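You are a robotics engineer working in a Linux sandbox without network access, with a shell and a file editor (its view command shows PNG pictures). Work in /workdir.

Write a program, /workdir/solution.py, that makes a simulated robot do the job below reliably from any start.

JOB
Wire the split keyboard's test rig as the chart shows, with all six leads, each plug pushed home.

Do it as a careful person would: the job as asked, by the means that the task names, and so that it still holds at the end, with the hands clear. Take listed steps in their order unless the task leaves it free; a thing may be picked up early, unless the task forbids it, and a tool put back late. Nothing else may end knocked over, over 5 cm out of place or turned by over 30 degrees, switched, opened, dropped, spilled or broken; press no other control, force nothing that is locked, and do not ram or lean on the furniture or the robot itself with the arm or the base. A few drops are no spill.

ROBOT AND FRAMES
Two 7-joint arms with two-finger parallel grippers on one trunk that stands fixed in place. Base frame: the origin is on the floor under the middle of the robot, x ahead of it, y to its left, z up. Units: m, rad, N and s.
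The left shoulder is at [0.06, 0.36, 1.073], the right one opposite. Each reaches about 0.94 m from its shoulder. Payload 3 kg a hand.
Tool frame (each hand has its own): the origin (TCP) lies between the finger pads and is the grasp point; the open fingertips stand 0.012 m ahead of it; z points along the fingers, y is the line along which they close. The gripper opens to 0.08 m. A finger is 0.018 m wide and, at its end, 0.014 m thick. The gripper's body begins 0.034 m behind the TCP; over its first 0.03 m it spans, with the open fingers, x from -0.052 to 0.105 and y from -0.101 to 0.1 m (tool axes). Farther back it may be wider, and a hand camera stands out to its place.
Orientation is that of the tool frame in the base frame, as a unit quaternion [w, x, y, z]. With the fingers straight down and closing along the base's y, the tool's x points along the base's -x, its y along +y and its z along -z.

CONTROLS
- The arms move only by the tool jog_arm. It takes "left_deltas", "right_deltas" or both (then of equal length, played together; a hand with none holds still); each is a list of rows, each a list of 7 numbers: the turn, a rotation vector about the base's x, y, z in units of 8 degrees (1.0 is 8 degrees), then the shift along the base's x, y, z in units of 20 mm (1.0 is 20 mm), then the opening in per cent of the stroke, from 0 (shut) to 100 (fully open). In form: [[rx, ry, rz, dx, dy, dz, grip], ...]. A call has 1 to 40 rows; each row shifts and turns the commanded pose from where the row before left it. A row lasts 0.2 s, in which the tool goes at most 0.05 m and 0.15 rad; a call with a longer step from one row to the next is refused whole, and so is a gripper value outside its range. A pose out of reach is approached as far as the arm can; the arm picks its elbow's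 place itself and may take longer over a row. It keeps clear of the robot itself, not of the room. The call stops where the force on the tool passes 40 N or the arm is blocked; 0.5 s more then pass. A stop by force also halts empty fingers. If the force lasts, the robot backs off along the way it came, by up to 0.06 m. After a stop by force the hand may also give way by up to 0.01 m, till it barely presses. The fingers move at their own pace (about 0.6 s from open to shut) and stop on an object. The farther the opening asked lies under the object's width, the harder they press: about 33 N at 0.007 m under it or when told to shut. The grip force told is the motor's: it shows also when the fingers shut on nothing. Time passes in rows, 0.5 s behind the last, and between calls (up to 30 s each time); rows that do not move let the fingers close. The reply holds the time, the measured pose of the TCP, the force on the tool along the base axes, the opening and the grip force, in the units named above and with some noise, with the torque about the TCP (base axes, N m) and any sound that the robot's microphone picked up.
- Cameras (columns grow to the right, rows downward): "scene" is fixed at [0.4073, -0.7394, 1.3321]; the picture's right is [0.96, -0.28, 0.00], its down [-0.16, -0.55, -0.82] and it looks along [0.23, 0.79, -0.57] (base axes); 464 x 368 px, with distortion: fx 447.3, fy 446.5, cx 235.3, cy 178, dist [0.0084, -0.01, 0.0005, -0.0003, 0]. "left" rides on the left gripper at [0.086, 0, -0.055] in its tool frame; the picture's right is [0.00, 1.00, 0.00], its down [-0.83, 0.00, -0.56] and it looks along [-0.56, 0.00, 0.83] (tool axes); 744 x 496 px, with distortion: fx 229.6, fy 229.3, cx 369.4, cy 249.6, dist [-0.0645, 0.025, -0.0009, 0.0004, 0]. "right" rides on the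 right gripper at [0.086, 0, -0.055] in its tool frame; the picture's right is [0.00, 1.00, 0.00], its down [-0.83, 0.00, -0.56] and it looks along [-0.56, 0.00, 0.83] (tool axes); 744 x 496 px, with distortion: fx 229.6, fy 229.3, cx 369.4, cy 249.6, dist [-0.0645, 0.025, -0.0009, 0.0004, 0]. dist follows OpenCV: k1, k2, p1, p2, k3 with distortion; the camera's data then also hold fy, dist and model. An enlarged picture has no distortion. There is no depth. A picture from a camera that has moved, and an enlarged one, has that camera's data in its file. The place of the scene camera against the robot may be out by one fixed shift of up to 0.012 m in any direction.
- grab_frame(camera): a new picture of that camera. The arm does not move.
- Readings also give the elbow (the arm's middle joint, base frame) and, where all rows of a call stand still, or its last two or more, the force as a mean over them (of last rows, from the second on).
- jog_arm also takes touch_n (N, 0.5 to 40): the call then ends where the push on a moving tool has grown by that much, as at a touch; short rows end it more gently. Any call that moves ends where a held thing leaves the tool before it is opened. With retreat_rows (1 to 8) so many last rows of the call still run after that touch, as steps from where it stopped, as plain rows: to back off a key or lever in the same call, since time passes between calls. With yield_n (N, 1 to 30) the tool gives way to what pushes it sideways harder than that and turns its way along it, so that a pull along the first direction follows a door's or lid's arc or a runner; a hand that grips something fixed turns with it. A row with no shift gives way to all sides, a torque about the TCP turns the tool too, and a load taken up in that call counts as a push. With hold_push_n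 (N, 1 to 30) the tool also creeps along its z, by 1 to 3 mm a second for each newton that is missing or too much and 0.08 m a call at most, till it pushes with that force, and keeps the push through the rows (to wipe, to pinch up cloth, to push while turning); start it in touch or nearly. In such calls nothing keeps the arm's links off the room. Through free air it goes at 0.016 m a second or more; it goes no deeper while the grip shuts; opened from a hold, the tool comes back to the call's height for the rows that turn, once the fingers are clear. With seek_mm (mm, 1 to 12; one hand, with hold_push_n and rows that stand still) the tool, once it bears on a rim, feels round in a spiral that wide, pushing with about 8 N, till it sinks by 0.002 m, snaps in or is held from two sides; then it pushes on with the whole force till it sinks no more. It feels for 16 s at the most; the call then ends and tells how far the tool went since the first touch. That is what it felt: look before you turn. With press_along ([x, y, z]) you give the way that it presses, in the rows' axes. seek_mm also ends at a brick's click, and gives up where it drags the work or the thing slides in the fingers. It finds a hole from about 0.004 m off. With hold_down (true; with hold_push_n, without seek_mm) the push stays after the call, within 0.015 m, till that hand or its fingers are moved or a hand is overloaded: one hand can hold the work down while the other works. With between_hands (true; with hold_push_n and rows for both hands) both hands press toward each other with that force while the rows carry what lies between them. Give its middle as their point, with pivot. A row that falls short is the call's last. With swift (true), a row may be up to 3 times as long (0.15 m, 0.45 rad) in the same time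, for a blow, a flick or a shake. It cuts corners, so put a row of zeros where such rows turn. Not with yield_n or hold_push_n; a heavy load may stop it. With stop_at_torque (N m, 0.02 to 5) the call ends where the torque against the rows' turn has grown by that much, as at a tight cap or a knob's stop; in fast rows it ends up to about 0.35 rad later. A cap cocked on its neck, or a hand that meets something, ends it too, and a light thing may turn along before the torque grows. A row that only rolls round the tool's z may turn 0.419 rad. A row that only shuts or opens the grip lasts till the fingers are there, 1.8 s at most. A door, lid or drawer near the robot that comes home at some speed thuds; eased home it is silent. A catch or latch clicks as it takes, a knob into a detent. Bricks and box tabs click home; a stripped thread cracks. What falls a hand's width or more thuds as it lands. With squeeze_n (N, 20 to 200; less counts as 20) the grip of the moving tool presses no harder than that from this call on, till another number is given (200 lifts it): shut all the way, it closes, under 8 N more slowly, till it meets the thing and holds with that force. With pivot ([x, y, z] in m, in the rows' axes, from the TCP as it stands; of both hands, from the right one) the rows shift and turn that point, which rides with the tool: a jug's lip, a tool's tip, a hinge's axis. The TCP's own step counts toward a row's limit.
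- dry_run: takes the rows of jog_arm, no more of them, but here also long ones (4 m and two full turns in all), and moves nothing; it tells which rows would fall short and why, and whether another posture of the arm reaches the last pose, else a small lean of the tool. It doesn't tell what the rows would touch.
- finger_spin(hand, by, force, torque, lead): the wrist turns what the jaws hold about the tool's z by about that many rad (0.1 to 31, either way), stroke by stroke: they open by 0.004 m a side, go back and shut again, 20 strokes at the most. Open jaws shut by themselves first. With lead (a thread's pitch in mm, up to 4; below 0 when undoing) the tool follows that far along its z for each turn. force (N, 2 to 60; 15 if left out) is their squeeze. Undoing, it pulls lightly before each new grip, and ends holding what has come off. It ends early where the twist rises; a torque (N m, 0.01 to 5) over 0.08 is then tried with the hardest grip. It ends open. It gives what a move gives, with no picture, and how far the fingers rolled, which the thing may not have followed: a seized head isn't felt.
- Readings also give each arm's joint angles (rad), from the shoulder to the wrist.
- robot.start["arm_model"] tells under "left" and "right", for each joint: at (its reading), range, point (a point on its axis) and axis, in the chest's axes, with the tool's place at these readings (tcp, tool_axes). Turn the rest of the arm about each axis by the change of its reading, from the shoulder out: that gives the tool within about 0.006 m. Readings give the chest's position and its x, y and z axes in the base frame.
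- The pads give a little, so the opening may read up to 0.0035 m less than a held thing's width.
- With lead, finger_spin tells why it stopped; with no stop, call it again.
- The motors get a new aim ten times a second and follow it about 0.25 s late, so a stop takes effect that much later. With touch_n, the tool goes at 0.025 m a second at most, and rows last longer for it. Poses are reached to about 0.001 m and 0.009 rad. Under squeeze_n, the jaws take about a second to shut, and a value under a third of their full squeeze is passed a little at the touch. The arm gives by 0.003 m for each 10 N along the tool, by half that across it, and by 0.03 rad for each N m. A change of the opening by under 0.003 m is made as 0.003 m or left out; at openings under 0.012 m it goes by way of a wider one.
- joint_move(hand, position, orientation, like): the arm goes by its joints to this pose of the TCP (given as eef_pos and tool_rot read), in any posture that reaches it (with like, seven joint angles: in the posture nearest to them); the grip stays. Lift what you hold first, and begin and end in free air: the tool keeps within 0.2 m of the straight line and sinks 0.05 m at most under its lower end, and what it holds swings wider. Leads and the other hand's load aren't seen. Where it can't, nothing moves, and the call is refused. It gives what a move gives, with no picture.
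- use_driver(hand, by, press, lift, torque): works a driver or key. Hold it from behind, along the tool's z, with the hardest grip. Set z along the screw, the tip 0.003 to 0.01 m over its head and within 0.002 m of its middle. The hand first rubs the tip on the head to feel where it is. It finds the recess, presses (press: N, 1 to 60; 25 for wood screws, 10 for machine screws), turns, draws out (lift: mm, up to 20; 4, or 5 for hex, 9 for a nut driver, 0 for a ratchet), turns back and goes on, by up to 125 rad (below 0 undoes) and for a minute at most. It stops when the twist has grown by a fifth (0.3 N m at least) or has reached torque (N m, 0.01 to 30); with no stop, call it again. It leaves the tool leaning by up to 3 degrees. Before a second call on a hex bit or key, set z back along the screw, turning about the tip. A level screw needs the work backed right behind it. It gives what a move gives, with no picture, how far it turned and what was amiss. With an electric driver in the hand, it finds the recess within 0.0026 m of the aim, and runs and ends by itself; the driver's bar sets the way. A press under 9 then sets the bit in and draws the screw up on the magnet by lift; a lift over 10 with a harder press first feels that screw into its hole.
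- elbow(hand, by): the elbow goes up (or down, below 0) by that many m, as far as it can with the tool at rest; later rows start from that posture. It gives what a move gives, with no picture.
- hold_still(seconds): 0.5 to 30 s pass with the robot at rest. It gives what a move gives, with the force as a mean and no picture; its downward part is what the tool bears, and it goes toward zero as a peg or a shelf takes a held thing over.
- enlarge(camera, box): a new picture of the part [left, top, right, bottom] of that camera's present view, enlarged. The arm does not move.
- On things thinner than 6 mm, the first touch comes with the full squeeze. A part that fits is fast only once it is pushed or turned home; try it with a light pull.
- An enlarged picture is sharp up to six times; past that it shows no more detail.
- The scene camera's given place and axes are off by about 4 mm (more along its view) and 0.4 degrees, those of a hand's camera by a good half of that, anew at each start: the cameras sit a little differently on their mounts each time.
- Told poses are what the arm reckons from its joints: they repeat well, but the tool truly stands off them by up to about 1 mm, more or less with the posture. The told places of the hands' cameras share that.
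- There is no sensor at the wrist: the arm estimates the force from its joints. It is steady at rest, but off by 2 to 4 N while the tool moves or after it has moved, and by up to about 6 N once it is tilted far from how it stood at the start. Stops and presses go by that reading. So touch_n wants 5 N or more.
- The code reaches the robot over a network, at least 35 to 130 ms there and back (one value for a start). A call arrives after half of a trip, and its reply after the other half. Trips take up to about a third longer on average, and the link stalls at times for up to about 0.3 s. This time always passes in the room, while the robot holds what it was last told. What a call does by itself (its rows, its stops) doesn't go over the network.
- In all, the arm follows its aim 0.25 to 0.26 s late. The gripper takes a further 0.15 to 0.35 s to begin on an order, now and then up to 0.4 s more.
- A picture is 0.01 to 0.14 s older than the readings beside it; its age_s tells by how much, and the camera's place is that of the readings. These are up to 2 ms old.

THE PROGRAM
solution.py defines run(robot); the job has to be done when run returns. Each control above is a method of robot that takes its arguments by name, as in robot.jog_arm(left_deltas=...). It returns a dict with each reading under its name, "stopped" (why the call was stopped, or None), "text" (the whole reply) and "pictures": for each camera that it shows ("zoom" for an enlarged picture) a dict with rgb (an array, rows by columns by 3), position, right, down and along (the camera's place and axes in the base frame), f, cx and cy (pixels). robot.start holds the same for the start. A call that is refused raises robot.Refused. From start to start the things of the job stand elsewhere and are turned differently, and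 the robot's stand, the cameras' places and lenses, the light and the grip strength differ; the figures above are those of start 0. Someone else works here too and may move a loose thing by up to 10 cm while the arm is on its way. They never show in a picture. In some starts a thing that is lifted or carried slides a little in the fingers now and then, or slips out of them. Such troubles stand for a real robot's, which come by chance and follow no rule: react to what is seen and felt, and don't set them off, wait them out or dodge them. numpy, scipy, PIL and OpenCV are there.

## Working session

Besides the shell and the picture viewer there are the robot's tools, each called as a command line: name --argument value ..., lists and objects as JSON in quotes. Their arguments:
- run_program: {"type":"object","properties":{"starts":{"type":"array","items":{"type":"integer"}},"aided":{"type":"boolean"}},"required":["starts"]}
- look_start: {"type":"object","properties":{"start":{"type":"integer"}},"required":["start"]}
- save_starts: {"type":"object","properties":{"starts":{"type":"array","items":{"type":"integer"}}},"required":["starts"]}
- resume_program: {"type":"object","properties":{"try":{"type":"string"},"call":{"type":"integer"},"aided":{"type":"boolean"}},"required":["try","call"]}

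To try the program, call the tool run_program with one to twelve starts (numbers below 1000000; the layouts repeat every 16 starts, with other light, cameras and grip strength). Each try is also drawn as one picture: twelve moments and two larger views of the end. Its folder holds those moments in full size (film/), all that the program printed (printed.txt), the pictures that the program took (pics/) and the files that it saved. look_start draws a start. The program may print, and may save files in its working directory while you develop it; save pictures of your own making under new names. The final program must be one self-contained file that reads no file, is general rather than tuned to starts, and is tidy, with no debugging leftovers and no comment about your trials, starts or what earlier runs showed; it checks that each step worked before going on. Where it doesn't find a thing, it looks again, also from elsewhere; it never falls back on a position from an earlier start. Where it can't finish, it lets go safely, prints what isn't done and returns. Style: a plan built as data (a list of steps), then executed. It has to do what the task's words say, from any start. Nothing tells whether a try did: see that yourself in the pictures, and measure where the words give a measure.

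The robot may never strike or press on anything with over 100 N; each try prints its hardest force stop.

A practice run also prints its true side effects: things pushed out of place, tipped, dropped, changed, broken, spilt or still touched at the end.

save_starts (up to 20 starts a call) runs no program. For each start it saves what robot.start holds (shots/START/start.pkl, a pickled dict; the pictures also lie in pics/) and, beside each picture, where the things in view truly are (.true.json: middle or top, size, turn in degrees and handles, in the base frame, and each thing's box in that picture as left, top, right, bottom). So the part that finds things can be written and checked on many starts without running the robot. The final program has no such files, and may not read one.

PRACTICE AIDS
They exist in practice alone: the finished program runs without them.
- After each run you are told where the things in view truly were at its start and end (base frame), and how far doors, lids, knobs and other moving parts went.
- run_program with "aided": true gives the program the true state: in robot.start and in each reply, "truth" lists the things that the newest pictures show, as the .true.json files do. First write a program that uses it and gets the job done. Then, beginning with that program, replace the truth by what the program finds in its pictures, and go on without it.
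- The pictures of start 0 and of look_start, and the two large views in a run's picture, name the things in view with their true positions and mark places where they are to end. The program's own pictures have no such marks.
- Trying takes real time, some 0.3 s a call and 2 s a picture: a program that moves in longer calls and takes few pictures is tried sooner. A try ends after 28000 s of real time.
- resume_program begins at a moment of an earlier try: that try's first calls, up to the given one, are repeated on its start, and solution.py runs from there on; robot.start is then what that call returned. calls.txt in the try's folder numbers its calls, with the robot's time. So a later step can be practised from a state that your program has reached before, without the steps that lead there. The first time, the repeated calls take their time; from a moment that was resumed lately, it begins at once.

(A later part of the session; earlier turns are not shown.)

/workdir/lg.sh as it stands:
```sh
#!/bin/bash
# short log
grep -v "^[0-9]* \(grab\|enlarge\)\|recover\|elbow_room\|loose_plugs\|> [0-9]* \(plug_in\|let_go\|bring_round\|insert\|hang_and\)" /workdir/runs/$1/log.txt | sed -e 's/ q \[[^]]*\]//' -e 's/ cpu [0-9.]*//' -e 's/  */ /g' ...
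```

run_program --starts '[101,102,105,106,108,109,110,111,112,113,114,115]'

```text
start 101: the program ran to its end; ended at 867 s after 471 calls; force stops 0; side effects: none; picture: runs/040_start101/film.png
truly, at the start (base frame, m): yellow scan lead middle [0.572, 0.217, 0.743]; yellow plug middle [0.679, 0.194, 0.745], turned -113.0 degrees; yellow plug middle [0.663, 0.156, 0.745], turned -113.0 degrees; red power lead middle [0.591, 0.138, 0.743]; red plug middle [0.693, 0.108, 0.746], turned -118.0 degrees; red plug middle [0.673, 0.071, 0.746], turned -118.0 degrees; blue link lead middle [0.576, -0.045, 0.743]; blue plug middle [0.674, 0.0, 0.745], turned -71.0 degrees; blue plug middle [0.686, -0.04, 0.745], turned -83.0 degrees; white usb lead middle [0.604, -0.106, 0.742]; white plug middle [0.708, -0.081, 0.744], turned -86.0 degrees; white plug middle [0.709, -0.123, 0.744], turned -89.0 degrees; red power lead middle [0.554, -0.212, 0.743]; red plug middle [0.655, -0.178, 0.746], turned -82.0 degrees; red plug middle [0.661, -0.219, 0.746], turned -82.0 degrees; yellow scan lead middle [0.615, -0.328, 0.743]
truly, at the end (base frame, m): yellow scan lead middle [0.784, 0.054, 0.8]; yellow plug middle [0.791, -0.015, 0.791], turned 98.0 degrees; yellow plug middle [0.791, 0.122, 0.791], turned -9.0 degrees; red power lead middle [0.814, 0.054, 0.807]; red plug middle [0.833, -0.036, 0.794], turned 104.0 degrees; red plug middle [0.791, 0.162, 0.793], turned -4.0 degrees; blue link lead middle [0.8, -0.059, 0.812]; blue plug middle [0.799, -0.17, 0.791], turned 168.0 degrees; blue plug middle [0.791, 0.04, 0.791], turned 100.0 degrees; white usb lead middle [0.798, -0.02, 0.803]; white plug middle [0.791, -0.06, 0.794], turned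 90.0 degrees; white plug middle [0.791, 0.079, 0.794], turned -91.0 degrees; red power lead middle [0.865, -0.187, 0.813]; red plug middle [0.805, -0.287, 0.793], turned -169.0 degrees; red plug middle [0.833, -0.084, 0.793], turned 103.0 degrees; yellow scan lead middle [0.825, -0.188, 0.824]
All six leads are plugged in.

start 102: the program ran to its end; ended at 1281 s after 748 calls; force stops 1, the hardest at 40 N; side effects: none; picture: runs/040_start102/film.png
truly, at the start (base frame, m): yellow scan lead middle [0.557, 0.123, 0.743]; yellow plug middle [0.63, 0.204, 0.745], turned -54.0 degrees; yellow plug middle [0.655, 0.171, 0.745], turned -54.0 degrees; red power lead middle [0.544, 0.087, 0.743]; red plug middle [0.644, 0.125, 0.746], turned -74.0 degrees; red plug middle [0.65, 0.085, 0.746], turned -81.0 degrees; blue link lead middle [0.555, 0.005, 0.743]; blue plug middle [0.663, 0.023, 0.745], turned -92.0 degrees; blue plug middle [0.661, -0.019, 0.745], turned -92.0 degrees; white usb lead middle [0.553, -0.084, 0.742]; white plug middle [0.658, -0.066, 0.744], turned -92.0 degrees; white plug middle [0.657, -0.108, 0.744], turned -92.0 degrees; red power lead middle [0.572, -0.206, 0.743]; red plug middle [0.675, -0.179, 0.746], turned -87.0 degrees; red plug middle [0.678, -0.221, 0.746], turned -87.0 degrees; yellow scan lead middle [0.472, -0.326, 0.742]
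truly, at the end (base frame, m): yellow scan lead middle [0.734, 0.071, 0.801]; yellow plug middle [0.741, 0.122, 0.791], turned -72.0 degrees; yellow plug middle [0.741, -0.015, 0.791], turned 76.0 degrees; red power lead middle [0.776, 0.073, 0.821]; red plug middle [0.783, -0.036, 0.793], turned 101.0 degrees; red plug middle [0.741, 0.162, 0.794], turned -2.0 degrees; blue link lead middle [0.742, -0.051, 0.809]; blue plug middle [0.74, -0.16, 0.791], turned -177.0 degrees; blue plug middle [0.741, 0.04, 0.791], turned 101.0 degrees; white usb lead middle [0.756, -0.03, 0.807]; white plug middle [0.741, -0.06, 0.794], turned 89.0 degrees; white plug middle [0.741, 0.08, 0.794], turned -92.0 degrees; red power lead middle [0.755, -0.168, 0.805]; red plug middle [0.741, -0.277, 0.793], turned -159.0 degrees; red plug middle [0.783, -0.084, 0.793], turned 101.0 degrees; yellow scan lead middle [0.751, -0.173, 0.813]
All six leads are plugged in.

start 105: the program ran to its end; ended at 864 s after 502 calls; force stops 0; side effects: none; picture: runs/040_start105/film.png
truly, at the start (base frame, m): yellow scan lead middle [0.617, 0.287, 0.743]; yellow plug middle [0.695, 0.363, 0.745], turned -56.0 degrees; yellow plug middle [0.718, 0.328, 0.745], turned -57.0 degrees; red power lead middle [0.568, 0.231, 0.744]; red plug middle [0.673, 0.249, 0.746], turned -92.0 degrees; red plug middle [0.672, 0.206, 0.746], turned -92.0 degrees; blue link lead middle [0.589, 0.158, 0.743]; blue plug middle [0.697, 0.171, 0.745], turned -95.0 degrees; blue plug middle [0.693, 0.129, 0.745], turned -95.0 degrees; white usb lead middle [0.593, 0.086, 0.742]; white plug middle [0.698, 0.071, 0.744], turned -109.0 degrees; white plug middle [0.684, 0.032, 0.744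], turned -109.0 degrees; red power lead middle [0.561, -0.007, 0.743]; red plug middle [0.666, -0.025, 0.746], turned -111.0 degrees; red plug middle [0.651, -0.064, 0.746], turned -111.0 degrees; yellow scan lead middle [0.598, -0.16, 0.743]
truly, at the end (base frame, m): yellow scan lead middle [0.807, 0.215, 0.81]; yellow plug middle [0.791, 0.135, 0.791], turned 79.0 degrees; yellow plug middle [0.791, 0.272, 0.791], turned 77.0 degrees; red power lead middle [0.862, 0.217, 0.817]; red plug middle [0.833, 0.114, 0.793], turned 94.0 degrees; red plug middle [0.791, 0.312, 0.793], turned 89.0 degrees; blue link lead middle [0.804, 0.107, 0.824]; blue plug middle [0.791, -0.01, 0.791], turned -77.0 degrees; blue plug middle [0.791, 0.19, 0.791], turned 89.0 degrees; white usb lead middle [0.79, 0.157, 0.8]; white plug middle [0.791, 0.09, 0.794], turned 89.0 degrees; white plug middle [0.791, 0.23, 0.794], turned -89.0 degrees; red power lead middle [0.82, -0.029, 0.813]; red plug middle [0.79, -0.127, 0.794], turned -105.0 degrees; red plug middle [0.833, 0.066, 0.794], turned 88.0 degrees; yellow scan lead middle [0.791, -0.02, 0.806]
All six leads are plugged in.

start 106: the program ran to its end; ended at 881 s after 473 calls; force stops 0; side effects: none; picture: runs/040_start106/film.png
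truly, at the start (base frame, m): yellow scan lead middle [0.609, 0.324, 0.743]; yellow plug middle [0.717, 0.341, 0.745], turned -92.0 degrees; yellow plug middle [0.715, 0.299, 0.745], turned -92.0 degrees; red power lead middle [0.611, 0.174, 0.743]; red plug middle [0.717, 0.168, 0.746], turned -105.0 degrees; red plug middle [0.706, 0.127, 0.746], turned -105.0 degrees; blue link lead middle [0.577, 0.067, 0.743]; blue plug middle [0.684, 0.087, 0.745], turned -91.0 degrees; blue plug middle [0.683, 0.045, 0.745], turned -91.0 degrees; white usb lead middle [0.596, 0.003, 0.742]; white plug middle [0.703, 0.008, 0.744], turned -99.0 degrees; white plug middle [0.696, -0.033, 0.744], turned -99.0 degrees; red power lead middle [0.597, -0.106, 0.743]; red plug middle [0.702, -0.086, 0.746], turned -90.0 degrees; red plug middle [0.701, -0.128, 0.746], turned -90.0 degrees; yellow scan lead middle [0.614, -0.23, 0.743]
truly, at the end (base frame, m): yellow scan lead middle [0.797, 0.16, 0.807]; yellow plug middle [0.791, 0.085, 0.791], turned 84.0 degrees; yellow plug middle [0.794, 0.226, 0.791], turned 3.0 degrees; red power lead middle [0.859, 0.166, 0.817]; red plug middle [0.833, 0.064, 0.794], turned 80.0 degrees; red plug middle [0.794, 0.266, 0.793], turned -41.0 degrees; blue link lead middle [0.796, 0.043, 0.811]; blue plug middle [0.787, -0.062, 0.791], turned 166.0 degrees; blue plug middle [0.795, 0.144, 0.791], turned 84.0 degrees; white usb lead middle [0.786, 0.088, 0.799]; white plug middle [0.791, 0.04, 0.794], turned 90.0 degrees; white plug middle [0.794, 0.184, 0.794], turned -90.0 degrees; red power lead middle [0.827, -0.088, 0.82]; red plug middle [0.785, -0.179, 0.794], turned -160.0 degrees; red plug middle [0.833, 0.016, 0.793], turned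 103.0 degrees; yellow scan lead middle [0.8, -0.077, 0.82]
All six leads are plugged in.

start 108: the program ran to its end; ended at 919 s after 518 calls; force stops 0; side effects: none; picture: runs/040_start108/film.png
truly, at the start (base frame, m): yellow scan lead middle [0.473, 0.079, 0.742]; yellow plug middle [0.575, 0.117, 0.745], turned -81.0 degrees; yellow plug middle [0.582, 0.076, 0.745], turned -81.0 degrees; red power lead middle [0.574, 0.035, 0.743]; red plug middle [0.681, 0.053, 0.746], turned -99.0 degrees; red plug middle [0.674, 0.012, 0.746], turned -99.0 degrees; blue link lead middle [0.541, -0.046, 0.743]; blue plug middle [0.649, -0.029, 0.745], turned -93.0 degrees; blue plug middle [0.647, -0.071, 0.745], turned -93.0 degrees; white usb lead middle [0.551, -0.206, 0.742]; white plug middle [0.642, -0.151, 0.744], turned -71.0 degrees; white plug middle [0.656, -0.191, 0.744], turned -71.0 degrees; red power lead middle [0.468, -0.177, 0.742]; red plug middle [0.573, -0.158, 0.746], turned -91.0 degrees; red plug middle [0.572, -0.2, 0.746], turned -90.0 degrees; yellow scan lead middle [0.508, -0.306, 0.743]
truly, at the end (base frame, m): yellow scan lead middle [0.732, 0.007, 0.81]; yellow plug middle [0.741, -0.065, 0.791], turned 84.0 degrees; yellow plug middle [0.747, 0.081, 0.791], turned -82.0 degrees; red power lead middle [0.777, 0.006, 0.815]; red plug middle [0.783, -0.087, 0.793], turned 78.0 degrees; red plug middle [0.749, 0.121, 0.793], turned -92.0 degrees; blue link lead middle [0.74, -0.103, 0.81]; blue plug middle [0.741, -0.21, 0.791], turned -142.0 degrees; blue plug middle [0.741, -0.001, 0.791], turned 75.0 degrees; white usb lead middle [0.733, -0.04, 0.797]; white plug middle [0.741, -0.111, 0.794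], turned 89.0 degrees; white plug middle [0.744, 0.039, 0.793], turned -92.0 degrees; red power lead middle [0.814, -0.239, 0.845]; red plug middle [0.741, -0.327, 0.793], turned 153.0 degrees; red plug middle [0.783, -0.135, 0.795], turned 94.0 degrees; yellow scan lead middle [0.768, -0.234, 0.819]
All six leads are plugged in.

start 109: the program ran to its end; ended at 941 s after 503 calls; force stops 0; side effects: none; picture: runs/040_start109/film.png
truly, at the start (base frame, m): yellow scan lead middle [0.573, 0.159, 0.743]; yellow plug middle [0.67, 0.209, 0.745], turned -74.0 degrees; yellow plug middle [0.682, 0.168, 0.745], turned -74.0 degrees; red power lead middle [0.586, 0.052, 0.744]; red plug middle [0.673, 0.112, 0.746], turned -65.0 degrees; red plug middle [0.693, 0.072, 0.746], turned -69.0 degrees; blue link lead middle [0.609, 0.041, 0.744]; blue plug middle [0.716, 0.018, 0.745], turned -118.0 degrees; blue plug middle [0.696, -0.021, 0.745], turned -107.0 degrees; white usb lead middle [0.592, -0.116, 0.742]; white plug middle [0.697, -0.097, 0.744], turned -92.0 degrees; white plug middle [0.695, -0.139, 0.744], turned -92.0 degrees; red power lead middle [0.576, -0.171, 0.743]; red plug middle [0.682, -0.177, 0.746], turned -104.0 degrees; red plug middle [0.672, -0.217, 0.746], turned -104.0 degrees; yellow scan lead middle [0.577, -0.301, 0.743]
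truly, at the end (base frame, m): yellow scan lead middle [0.781, 0.044, 0.795]; yellow plug middle [0.791, -0.015, 0.791], turned 81.0 degrees; yellow plug middle [0.791, 0.122, 0.791], turned -32.0 degrees; red power lead middle [0.858, 0.071, 0.814]; red plug middle [0.833, -0.036, 0.793], turned 79.0 degrees; red plug middle [0.791, 0.162, 0.793], turned 43.0 degrees; blue link lead middle [0.799, -0.061, 0.811]; blue plug middle [0.791, -0.16, 0.791], turned 123.0 degrees; blue plug middle [0.791, 0.04, 0.791], turned -83.0 degrees; white usb lead middle [0.801, -0.02, 0.803]; white plug middle [0.791, -0.06, 0.794], turned 88.0 degrees; white plug middle [0.791, 0.08, 0.793], turned -92.0 degrees; red power lead middle [0.829, -0.188, 0.821]; red plug middle [0.791, -0.277, 0.793], turned -155.0 degrees; red plug middle [0.833, -0.084, 0.793], turned 97.0 degrees; yellow scan lead middle [0.816, -0.183, 0.82]
All six leads are plugged in.

start 110: the program ran to its end; ended at 859 s after 474 calls; force stops 0; side effects: none; picture: runs/040_start110/film.png
truly, at the start (base frame, m): yellow scan lead middle [0.62, 0.219, 0.743]; yellow plug middle [0.729, 0.242, 0.745], turned -98.0 degrees; yellow plug middle [0.723, 0.2, 0.745], turned -98.0 degrees; red power lead middle [0.602, 0.086, 0.743]; red plug middle [0.708, 0.098, 0.746], turned -95.0 degrees; red plug middle [0.704, 0.057, 0.746], turned -95.0 degrees; blue link lead middle [0.612, 0.008, 0.743]; blue plug middle [0.72, 0.021, 0.745], turned -94.0 degrees; blue plug middle [0.717, -0.021, 0.745], turned -94.0 degrees; white usb lead middle [0.616, -0.148, 0.742]; white plug middle [0.711, -0.1, 0.744], turned -74.0 degrees; white plug middle [0.722, -0.14, 0.744], turned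 -74.0 degrees; red power lead middle [0.62, -0.241, 0.743]; red plug middle [0.718, -0.2, 0.746], turned -79.0 degrees; red plug middle [0.726, -0.241, 0.746], turned -79.0 degrees; yellow scan lead middle [0.545, -0.272, 0.744]
truly, at the end (base frame, m): yellow scan lead middle [0.795, 0.056, 0.809]; yellow plug middle [0.791, -0.015, 0.791], turned 83.0 degrees; yellow plug middle [0.789, 0.123, 0.791], turned -31.0 degrees; red power lead middle [0.824, 0.071, 0.821]; red plug middle [0.833, -0.036, 0.794], turned 97.0 degrees; red plug middle [0.788, 0.163, 0.793], turned -21.0 degrees; blue link lead middle [0.789, -0.043, 0.811]; blue plug middle [0.791, -0.16, 0.791], turned -151.0 degrees; blue plug middle [0.789, 0.041, 0.791], turned 92.0 degrees; white usb lead middle [0.805, 0.006, 0.806]; white plug middle [0.791, -0.062, 0.795], turned 91.0 degrees; white plug middle [0.789, 0.08, 0.794], turned -90.0 degrees; red power lead middle [0.818, -0.18, 0.818]; red plug middle [0.792, -0.277, 0.794], turned -111.0 degrees; red plug middle [0.833, -0.084, 0.793], turned 98.0 degrees; yellow scan lead middle [0.797, -0.17, 0.812]
All six leads are plugged in.

start 111: the program ran to its end; ended at 918 s after 524 calls; force stops 0; side effects: none; picture: runs/040_start111/film.png
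truly, at the start (base frame, m): yellow scan lead middle [0.452, 0.216, 0.743]; yellow plug middle [0.561, 0.205, 0.745], turned -107.0 degrees; yellow plug middle [0.548, 0.165, 0.745], turned -107.0 degrees; red power lead middle [0.408, -0.048, 0.742]; red plug middle [0.51, -0.016, 0.746], turned -83.0 degrees; red plug middle [0.514, -0.057, 0.746], turned -84.0 degrees; blue link lead middle [0.497, -0.063, 0.743]; blue plug middle [0.58, 0.008, 0.745], turned -60.0 degrees; blue plug middle [0.601, -0.028, 0.745], turned -67.0 degrees; white usb lead middle [0.513, -0.124, 0.746]; white plug middle [0.613, -0.084, 0.744], turned -74.0 degrees; white plug middle [0.618, -0.124, 0.744], turned -84.0 degrees; red power lead middle [0.495, -0.238, 0.743]; red plug middle [0.597, -0.21, 0.746], turned -86.0 degrees; red plug middle [0.6, -0.252, 0.746], turned -86.0 degrees; yellow scan lead middle [0.389, -0.182, 0.739]
truly, at the end (base frame, m): yellow scan lead middle [0.707, 0.066, 0.814]; yellow plug middle [0.691, -0.015, 0.791], turned 83.0 degrees; yellow plug middle [0.691, 0.122, 0.791], turned 13.0 degrees; red power lead middle [0.758, 0.072, 0.832]; red plug middle [0.691, 0.162, 0.793], turned -57.0 degrees; red plug middle [0.733, -0.036, 0.794], turned 95.0 degrees; blue link lead middle [0.698, -0.041, 0.818]; blue plug middle [0.691, -0.16, 0.791], turned -128.0 degrees; blue plug middle [0.691, 0.04, 0.791], turned 77.0 degrees; white usb lead middle [0.708, 0.009, 0.81]; white plug middle [0.691, -0.06, 0.794], turned 91.0 degrees; white plug middle [0.691, 0.08, 0.794], turned -90.0 degrees; red power lead middle [0.725, -0.19, 0.823]; red plug middle [0.691, -0.277, 0.794], turned -147.0 degrees; red plug middle [0.733, -0.084, 0.793],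 turned 95.0 degrees; yellow scan lead middle [0.71, -0.184, 0.814]
All six leads are plugged in.

start 112: the program ran to its end; ended at 837 s after 455 calls; force stops 0; side effects: none; picture: runs/040_start112/film.png
truly, at the start (base frame, m): yellow scan lead middle [0.548, 0.215, 0.743]; yellow plug middle [0.659, 0.203, 0.745], turned -116.0 degrees; yellow plug middle [0.64, 0.165, 0.745], turned -116.0 degrees; red power lead middle [0.57, 0.063, 0.744]; red plug middle [0.675, 0.088, 0.746], turned -87.0 degrees; red plug middle [0.674, 0.047, 0.746], turned -89.0 degrees; blue link lead middle [0.543, 0.015, 0.743]; blue plug middle [0.652, 0.008, 0.745], turned -105.0 degrees; blue plug middle [0.641, -0.033, 0.745], turned -105.0 degrees; white usb lead middle [0.527, -0.102, 0.742]; white plug middle [0.633, -0.096, 0.744], turned -98.0 degrees; white plug middle [0.627, -0.138, 0.744], turned -98.0 degrees; red power lead middle [0.561, -0.196, 0.743]; red plug middle [0.665, -0.174, 0.746], turned -89.0 degrees; red plug middle [0.666, -0.216, 0.746], turned -89.0 degrees; yellow scan lead middle [0.476, -0.297, 0.742]
truly, at the end (base frame, m): yellow scan lead middle [0.762, 0.076, 0.814]; yellow plug middle [0.741, -0.015, 0.791], turned 84.0 degrees; yellow plug middle [0.753, 0.13, 0.791], turned 15.0 degrees; red power lead middle [0.788, 0.083, 0.816]; red plug middle [0.783, -0.036, 0.793], turned 80.0 degrees; red plug middle [0.754, 0.169, 0.793], turned 32.0 degrees; blue link lead middle [0.741, -0.047, 0.819]; blue plug middle [0.741, -0.16, 0.791], turned -142.0 degrees; blue plug middle [0.75, 0.048, 0.791], turned 92.0 degrees; white usb lead middle [0.758, -0.012, 0.812]; white plug middle [0.741, -0.06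, 0.794], turned 91.0 degrees; white plug middle [0.752, 0.087, 0.794], turned -92.0 degrees; red power lead middle [0.778, -0.191, 0.821]; red plug middle [0.74, -0.277, 0.793], turned -149.0 degrees; red plug middle [0.783, -0.084, 0.793], turned 80.0 degrees; yellow scan lead middle [0.766, -0.182, 0.82]
All six leads are plugged in.

start 113: the program ran to its end; ended at 991 s after 556 calls; force stops 0; side effects: none; picture: runs/040_start113/film.png
truly, at the start (base frame, m): yellow scan lead middle [0.616, 0.353, 0.743]; yellow plug middle [0.718, 0.391, 0.745], turned -81.0 degrees; yellow plug middle [0.724, 0.349, 0.745], turned -81.0 degrees; red power lead middle [0.62, 0.246, 0.744]; red plug middle [0.725, 0.272, 0.746], turned -83.0 degrees; red plug middle [0.725, 0.233, 0.746], turned -93.0 degrees; blue link lead middle [0.614, 0.191, 0.744]; blue plug middle [0.717, 0.157, 0.745], turned -116.0 degrees; blue plug middle [0.697, 0.122, 0.745], turned -124.0 degrees; white usb lead middle [0.567, 0.025, 0.742]; white plug middle [0.663, 0.071, 0.744], turned -75.0 degrees; white plug middle [0.674, 0.031, 0.744], turned -75.0 degrees; red power lead middle [0.571, -0.04, 0.743]; red plug middle [0.677, -0.025, 0.746], turned -94.0 degrees; red plug middle [0.674, -0.067, 0.746], turned -94.0 degrees; yellow scan lead middle [0.618, -0.124, 0.743]
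truly, at the end (base frame, m): yellow scan lead middle [0.788, 0.203, 0.801]; yellow plug middle [0.791, 0.135, 0.791], turned 85.0 degrees; yellow plug middle [0.791, 0.272, 0.791], turned -21.0 degrees; red power lead middle [0.827, 0.225, 0.821]; red plug middle [0.833, 0.114, 0.793], turned 116.0 degrees; red plug middle [0.791, 0.312, 0.793], turned -12.0 degrees; blue link lead middle [0.8, 0.102, 0.824]; blue plug middle [0.787, -0.018, 0.791], turned -71.0 degrees; blue plug middle [0.791, 0.19, 0.791], turned 86.0 degrees; white usb lead middle [0.805, 0.135, 0.812]; white plug middle [0.791, 0.09, 0.794], turned 91.0 degrees; white plug middle [0.791, 0.229, 0.794], turned -90.0 degrees; red power lead middle [0.89, 0.053, 0.777]; red plug middle [0.794, -0.002, 0.786], turned 100.0 degrees; red plug middle [0.833, 0.066, 0.793], turned 104.0 degrees; yellow scan lead middle [0.801, -0.03, 0.82]
plug the red lead into right POWER: the right arm has no clear way
plug the red lead into right POWER: the right arm has no clear way
plug the red lead into right POWER: the right arm has no clear way
plug the red lead into right POWER: the right arm has no clear way
plug the red lead into right POWER: the right arm has no clear way
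plug the red lead into right POWER: the right arm has no clear way
plug the red lead into right POWER: the right arm has no clear way
plug the red lead into right POWER: the right arm has no clear way
plug the red lead into right POWER: the right arm has no clear way
Not done: red lead into right POWER

start 114: the program ran to its end; ended at 865 s after 492 calls; force stops 0; side effects: none; picture: runs/040_start114/film.png
truly, at the start (base frame, m): yellow scan lead middle [0.58, 0.218, 0.743]; yellow plug middle [0.686, 0.242, 0.745], turned -88.0 degrees; yellow plug middle [0.687, 0.2, 0.745], turned -88.0 degrees; red power lead middle [0.599, 0.111, 0.743]; red plug middle [0.703, 0.138, 0.746], turned -87.0 degrees; red plug middle [0.705, 0.096, 0.746], turned -87.0 degrees; blue link lead middle [0.597, 0.046, 0.743]; blue plug middle [0.704, 0.065, 0.745], turned -91.0 degrees; blue plug middle [0.703, 0.023, 0.745], turned -91.0 degrees; white usb lead middle [0.613, -0.085, 0.745]; white plug middle [0.705, -0.034, 0.744], turned -72.0 degrees; white plug middle [0.718, -0.075, 0.744], turned -72.0 degrees; red power lead middle [0.519, -0.074, 0.742]; red plug middle [0.625, -0.062, 0.746], turned -95.0 degrees; red plug middle [0.621, -0.103, 0.746], turned -95.0 degrees; yellow scan lead middle [0.557, -0.216, 0.743]
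truly, at the end (base frame, m): yellow scan lead middle [0.797, 0.104, 0.809]; yellow plug middle [0.791, 0.035, 0.791], turned 97.0 degrees; yellow plug middle [0.791, 0.172, 0.791], turned -2.0 degrees; red power lead middle [0.822, 0.101, 0.81]; red plug middle [0.833, 0.014, 0.793], turned 97.0 degrees; red plug middle [0.791, 0.212, 0.794], turned -89.0 degrees; blue link lead middle [0.804, -0.009, 0.817]; blue plug middle [0.791, -0.11, 0.791], turned -134.0 degrees; blue plug middle [0.791, 0.09, 0.791], turned 85.0 degrees; white usb lead middle [0.796, 0.033, 0.802]; white plug middle [0.791, -0.01, 0.793], turned 89.0 degrees; white plug middle [0.791, 0.13, 0.794], turned -90.0 degrees; red power lead middle [0.836, -0.119, 0.816]; red plug middle [0.791, -0.227, 0.793], turned -89.0 degrees; red plug middle [0.833, -0.034, 0.793], turned 98.0 degrees; yellow scan lead middle [0.812, -0.132, 0.821]
All six leads are plugged in.

start 115: the program ran to its end; ended at 822 s after 481 calls; force stops 1, the hardest at 40 N; side effects: none; picture: runs/040_start115/film.png
truly, at the start (base frame, m): yellow scan lead middle [0.626, 0.179, 0.743]; yellow plug middle [0.737, 0.18, 0.745], turned -109.0 degrees; yellow plug middle [0.723, 0.14, 0.745], turned -109.0 degrees; red power lead middle [0.56, -0.008, 0.744]; red plug middle [0.656, 0.043, 0.746], turned -73.0 degrees; red plug middle [0.664, 0.003, 0.746], turned -78.0 degrees; blue link lead middle [0.584, -0.053, 0.743]; blue plug middle [0.691, -0.043, 0.745], turned -86.0 degrees; blue plug middle [0.689, -0.081, 0.745], turned -95.0 degrees; white usb lead middle [0.614, -0.13, 0.742]; white plug middle [0.721, -0.128, 0.744], turned -100.0 degrees; white plug middle [0.713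, -0.169, 0.744], turned -100.0 degrees; red power lead middle [0.604, -0.275, 0.743]; red plug middle [0.691, -0.212, 0.746], turned -65.0 degrees; red plug middle [0.708, -0.25, 0.746], turned -65.0 degrees; yellow scan lead middle [0.594, -0.347, 0.743]
truly, at the end (base frame, m): yellow scan lead middle [0.775, -0.006, 0.793]; yellow plug middle [0.791, -0.065, 0.791], turned 85.0 degrees; yellow plug middle [0.791, 0.072, 0.791], turned -104.0 degrees; red power lead middle [0.82, 0.005, 0.814]; red plug middle [0.833, -0.087, 0.793], turned 103.0 degrees; red plug middle [0.791, 0.112, 0.793], turned -104.0 degrees; blue link lead middle [0.796, -0.099, 0.812]; blue plug middle [0.8, -0.212, 0.791], turned -153.0 degrees; blue plug middle [0.791, -0.01, 0.791], turned 85.0 degrees; white usb lead middle [0.806, -0.065, 0.812]; white plug middle [0.791, -0.11, 0.794], turned 92.0 degrees; white plug middle [0.791, 0.03, 0.794], turned -91.0 degrees; red power lead middle [0.83, -0.242, 0.823]; red plug middle [0.792, -0.329, 0.793], turned -163.0 degrees; red plug middle [0.833, -0.134, 0.793], turned 82.0 degrees; yellow scan lead middle [0.816, -0.234, 0.821]
plug the yellow lead into left SCAN: the plug slipped out of the fingers
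All six leads are plugged in.
```

```bash
cd /workdir && ./ss.sh '040_*' 2>&1 | cut -c1-700; ./lg.sh 040_start113 100 185 190
```

```text
# 040_start101
p5 | p3 | p3 | p3 | p3 | p4 | 226 yellow t SCAN L: ref p13-FAIL regrip p9 | p6 | p4 | p5 | p4 | 420 blue r LINK: p5 INSPECT450
# 040_start102
34 red t POWER L: F40@48 g- sh p3 | 94 red l POWER: sh sh p2 | p3 | p2 | p3 | p3 | 287 yellow t SCAN L: sh sh nogl p6 | 367 yellow l SCAN: sh sh p7 | p3 | p2 | 504 blue l LINK: p11-FAIL regrip p11-FAIL regrip p9-FAIL regrip p12-FAIL regrip p9-FAIL regrip p12-FAIL regrip p10 | 699 blue r LINK: p4 INSPECT728
# 040_start105
p3 | p3 | p10 | p18 | p3 | p3 | p4 | p4 | p3 | p6 | 383 blue l LINK: p12-FAIL regrip p5 | 448 blue r LINK: p6 INSPECT480
# 040_start106
p4 | p3 | p4 | p3 | p3 | p2 | p9 | p6 | p3 | p3 | p9 | 419 blue r LINK: p6 INSPECT451
# 040_start108
p3 | p3 | 95 red t POWER R: sh p3 | 148 red r POWER: sh p2 | p3 | 234 white l USB: sh p5 | p10 | p6 | p5 | p3 | p5 | 470 blue r LINK: p2 INSPECT497
# 040_start109
p4 | 69 red l POWER: sh p3 | p4 | p3 | p4 | p4 | 247 yellow t SCAN L: p11-FAIL regrip p8 | 303 yellow l SCAN: sh p5 | p3 | p5 | p3 | 453 blue r LINK: p5 INSPECT483
# 040_start110
p4 | p3 | p3 | p3 | p3 | p3 | p10 | p9 | p5 | p3 | 366 blue l LINK: p12-FAIL regrip p2 | 425 blue r LINK: p3 INSPECT454
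# 040_start111
38 red t POWER L: sh p3 | p3 | 119 red t POWER R: nogl p3 | 153 red r POWER: ref p2 | p3 | p6 | p4 | p4 | p4 | 352 yellow r SCAN: ref p8-FAIL regrip p12-FAIL regrip p9-FAIL regrip p7 | p6 | 476 blue r LINK: p2 INSPECT503
# 040_start112
p4 | 69 red l POWER: sh p3 | p3 | p2 | p3 | p3 | p3 | p6 | p3 | p2 | p4 | 406 blue r LINK: p4 INSPECT435
# 040_start113
p3 | p3 | 101 red t POWER R: thud@123 p4 | 136 red r POWER: !!the right arm has no clear way RECOVER150 | 150 red r POWER: !!the right arm has no clear way RECOVER162 | 162 red r POWER: !!the right arm has no clear way RECOVER174 | 174 red r POWER: !!the right arm has no clear way RECOVER186 | 186 red r POWER: !!the right arm has no clear way RECOVER198 | 198 red r POWER: !!the right arm has no clear way RECOVER210 | p4 | p3 | p3 | p4 | p4 | p4 | p3 | 451 blue r LINK: p12-FAIL regrip p2 INSPECT497 | 518 red r POWER: !!the right arm has no clear way RECOVER531 | 531 red r POWER: !!the right arm has no clear way RECOVER543 | 543 red r POWER: !!the right arm has no clear way RECOVER555
# 040_start114
p0 | 69 red l POWER: sh p4 | 118 red t POWER R: sh p4 | p3 | p3 | p4 | p3 | p5 | p5 | p6 | p3 | 443 blue r LINK: p3 INSPECT471
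# 040_start115
p3 | p3 | p3 | p2 | p4 | p3 | p6 | 258 yellow l SCAN: F40@271 !!the plug slipped out of the fingers RECOVER273 | 275 yellow l SCAN: g- sh p9 | p5 | p3 | p3 | 431 blue r LINK: p4 INSPECT460
100 t204 jog_a l 1 [0.7827, 0.3095, 0.7982] z [ 0.92 0.3 -0.24] gap 0.0209 F [-1.5, -0.1, 1.2] 
101 t207 jog_a l 10 [0.6809, 0.2997, 0.9189] z [ 0.92 0.3 -0.25] gap 0.0209 F [-1.9, 1.2, 1.0] 
== 101 plug_in [. red tester POWER R]
102 t211 joint l 0 [0.6303, -0.0361, 0.909] z [-0.18 0. -0.98] gap 0.0209 F [-1.9, -1.5, -0.8] 
103 t213 jog_a l 1 [0.6304, -0.0363, 0.909] z [-0.18 0. -0.98] gap 0.0798 F [-0.4, -1.6, 0.0] 
 > 105 find_plug [. red tester POWER R] -> [<red [ 0.6747 -0.067 0.745 ] az0 p0.0 r0 q1.00> .]
106 t215 jog_a l 4 [0.7351, 0.0026, 0.8354] z [ 0.14 -0. -0.99] gap 0.0798 F [-0.1, -0.3, -0.1] 
109 t218 jog_a l 2 [0.735, -0.0709, 0.8353] z [ 0.14 -0. -0.99] gap 0.0798 F [0.6, -1.5, 0.0] 
 > 111 examine [left <red [ 0.6747 -0.067 0.745 ] az0 p0.0 r0 q1.00>] -> [<red [ 0.6726 -0.0668 0.7456] az-4 p0.5 r0 q0.83> .]
112 t223 jog_a l 3 [0.6639, -0.0669, 0.8132] z [ 0.46 -0.04 -0.89] gap 0.03 F [-0.6, -1.1, 0.4] 
113 t224 jog_a l 3 [0.6632, -0.0662, 0.7715] z [ 0.46 -0.03 -0.89] gap 0.03 F [-1.5, -0.6, 0.1] 
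114 t227 jog_a l 10 [0.665, -0.0665, 0.7549] z [ 0.46 -0.03 -0.89] gap 0.0296 F [-2.1, 0.0, 5.1] T7
115 t228 jog_a l 1 [0.6651, -0.0667, 0.7549] z [ 0.46 -0.03 -0.89] gap 0.0106 F [-1.1, -1.4, 5.7] 
 > 115 close_on [left held([-2.3354 0. 11.6765] ang 61.9 q0.00) <red [ 0.6726 -0.0668 0.7456] az-4 p0.5 r0 q0.83> [ 0.6642 -0.0662 0.7533] M [[0.3 0.6 0. 1.9 0. 0.9 1.2] [ 0.3 0.6 0. 1.9 0. 
 > 115 grip_for_plugging [left held([-2.3354 0. 11.6765] ang 61.9 q0.00) red tester POWER R <red [ 0.6726 -0.0668 0.7456] az-4 p0.5 r0 q0.83> 0.0275] -> True
116 t230 jog_a l 3 [0.665, -0.0668, 0.7831] z [ 0.46 -0.03 -0.89] gap 0.0106 F [-0.2, -1.0, -0.3] 
117 t233 jog_a l 16 [0.5904, -0.0649, 1.1597] z [ 0.46 -0.03 -0.89] gap 0.0106 F [0.5, -0.7, -0.8] 
 > 119 free_spot [. left held([-2.3354 0. 11.6765] ang 61.9 q0.00) red [ 0.5907 -0.0653 0.739 ] 0.0550 0.1200] -> [ 0.5697 -0.0393 0.741 ]
120 t240 joint l 0 [0.581, -0.0468, 1.1594] z [-0.18 0. -0.98] gap 0.0106 F [-0.1, -1.2, -0.6] 
121 t243 joint l 0 [0.5812, -0.0464, 1.139] z [ 0.88 -0. -0.47] gap 0.0106 F [-0.3, -0.5, 0.6] 
122 t249 jog_a l 28 [0.6359, 0.005, 0.8895] z [ 0.88 -0. -0.48] gap 0.0106 F [-0.9, -0.7, 1.6] 
123 t252 jog_a l 11 [0.773, 0.0466, 0.8332] z [ 0.88 -0. -0.47] gap 0.0106 F [-1.4, -0.2, 0.5] heard: thud
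 > 125 sight_held [left held([-4.4341 0.3846 11.92 ] ang 63.4 q0.82)] -> None
 > 126 sight_box [left held([-4.4341 0.3846 11.92 ] ang 63.4 q0.82) tester POWER R] -> True
 > 126 take_aim [left held([-4.4341 0.3846 11.92 ] ang 63.4 q0.82) red tester POWER R] -> [[0.8241 0.0652 0.8103] M]
127 t257 jog_a l 10 [0.8244, 0.0654, 0.8151] z [ 0.89 0. -0.45] gap 0.0106 F [-0.1, -0.4, 1.2] 
128 t267 jog_a l 3 [0.823, 0.0667, 0.8058] z [ 0.89 0.01 -0.45] gap 0.011 F [0.6, -1.0, 1.9] STOP: sank went: [-0.0011, 0.0011, -0.0031]
 > 128 feel_for_hole [left held([-4.4341 0.3846 11.92 ] ang 63.4 q0.82) [0.8241 0.0652 0.8103] 3] -> True
129 t269 jog_a l 16 [0.8228, 0.0666, 0.8057] z [ 0.9 0.01 -0.44] gap 0.011 F [-0.7, -0.3, 1.9] STOP: touch T7
130 t270 jog_a l 3 [0.8228, 0.0666, 0.8058] z [ 0.9 0.01 -0.44] gap 0.011 F [1.5, -1.3, 10.6] 
131 t271 jog_a l 1 [0.8226, 0.0665, 0.8053] z [ 0.9 0.01 -0.44] gap 0.011 F [2.7, -0.8, 12.9] 
132 t272 jog_a l 1 [0.8227, 0.0662, 0.8045] z [ 0.9 0.01 -0.44] gap 0.011 F [1.9, -0.4, 15.7] 
133 t273 jog_a l 1 [0.8225, 0.0661, 0.8005] z [ 0.9 0.01 -0.44] gap 0.011 F [2.5, -2.8, 12.8] heard: snap
134 t274 jog_a l 2 [0.8228, 0.066, 0.8006] z [ 0.89 0.01 -0.45] gap 0.011 F [3.1, -2.2, 0.6] 
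 > 134 push [left held([-4.4341 0.3846 11.92 ] ang 63.4 q0.82) [0.8241 0.0652 0.8103] 19 0.7993] -> True
 > 134 seat [left held([-4.4341 0.3846 11.92 ] ang 63.4 q0.82) tester POWER R [0.8241 0.0652 0.8103]] -> True
135 t275 jog_a l 1 [0.8228, 0.066, 0.8006] z [ 0.89 0.01 -0.45] gap 0.0209 F [-0.8, -0.3, 1.6] 
136 t278 jog_a l 11 [0.6793, 0.0664, 0.9184] z [ 0.89 0.01 -0.45] gap 0.0209 F [-0.1, -0.7, 0.8] 
== 136 plug_in [. red right POWER]
137 t283 joint l 0 [0.37, 0.5003, 0.9703] z [ 0.5 -0.5 -0.71] gap 0.0209 F [-2.3, 0.0, 0.8] 
138 t285 jog_a l 1 [0.3701, 0.5003, 0.9702] z [ 0.5 -0.5 -0.71] gap 0.0802 F [-2.1, 0.1, 0.7] 
139 t289 jog_a r 18 [0.6415, -0.0394, 0.9082] z [-0.01 -0. -1. ] gap 0.0802 F [2.0, -2.4, -0.4] 
142 t295 joint r 0 [0.6313, -0.0385, 0.9092] z [-0.17 -0. -0.98] gap 0.0802 F [0.1, 0.1, 0.1] 
145 t297 jog_a r 3 [0.6305, 0.0801, 0.9084] z [-0.17 -0. -0.98] gap 0.0802 F [1.3, 1.2, 0.9] 
148 t301 jog_a r 7 [0.6309, -0.1598, 0.9096] z [-0.17 0. -0.98] gap 0.0802 F [0.7, -0.2, -0.1] 
 !! find_plug the right arm has no clear way
 > 150 find_plug [. red right POWER] -> None
 !! plug_in the right arm has no clear way
== 150 plug_in [. red right POWER]
151 t307 jog_a r 23 [0.6403, -0.0394, 0.909] z [ 0. -0.01 -1. ] gap 0.0802 F [-1.5, 1.0, 0.9] 
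154 t314 jog_a r 23 [0.6307, -0.0395, 0.909] z [-0.17 -0.01 -0.99] gap 0.0802 F [-0.1, 1.0, 0.4] 
157 t317 jog_a r 4 [0.63, 0.081, 0.9083] z [-0.18 -0. -0.98] gap 0.0802 F [-0.2, 0.4, 0.8] 
160 t320 jog_a r 7 [0.6307, -0.1594, 0.9091] z [-0.17 0. -0.98] gap 0.0802 F [-0.1, 0.0, 0.9] 
 !! find_plug the right arm has no clear way
 > 162 find_plug [. red right POWER] -> None
 !! plug_in the right arm has no clear way
== 162 plug_in [. red right POWER]
163 t327 jog_a r 23 [0.6401, -0.0397, 0.9083] z [ 0. 0. -1.] gap 0.0802 F [-0.1, -1.2, -0.4] 
166 t333 jog_a r 23 [0.6312, -0.0396, 0.9088] z [-0.17 0. -0.99] gap 0.0802 F [0.3, 1.3, 0.1] 
169 t336 jog_a r 4 [0.6302, 0.0805, 0.9087] z [-0.18 0. -0.98] gap 0.0802 F [-0.4, 0.3, -1.9] 
172 t339 jog_a r 6 [0.6308, -0.1595, 0.9094] z [-0.17 0. -0.98] gap 0.0802 F [0.0, -0.2, 0.5] 
 !! find_plug the right arm has no clear way
 > 174 find_plug [. red right POWER] -> None
 !! plug_in the right arm has no clear way
== 174 plug_in [. red right POWER]
175 t345 joint r 0 [0.6413, -0.0389, 0.9083] z [-0. -0. -1.] gap 0.0802 F [-1.2, -0.7, 0.1] 
178 t351 joint r 0 [0.6313, -0.0389, 0.9088] z [-0.18 0. -0.98] gap 0.0802 F [1.4, 1.2, -0.5] 
181 t354 jog_a r 3 [0.6304, 0.08, 0.9087] z [-0.18 -0. -0.98] gap 0.0802 F [0.4, -0.6, 1.0] 
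184 t358 jog_a r 6 [0.6303, -0.1584, 0.909] z [-0.17 -0.01 -0.99] gap 0.0802 F [1.7, 1.0, -0.5] 
 !! find_plug the right arm has no clear way
```

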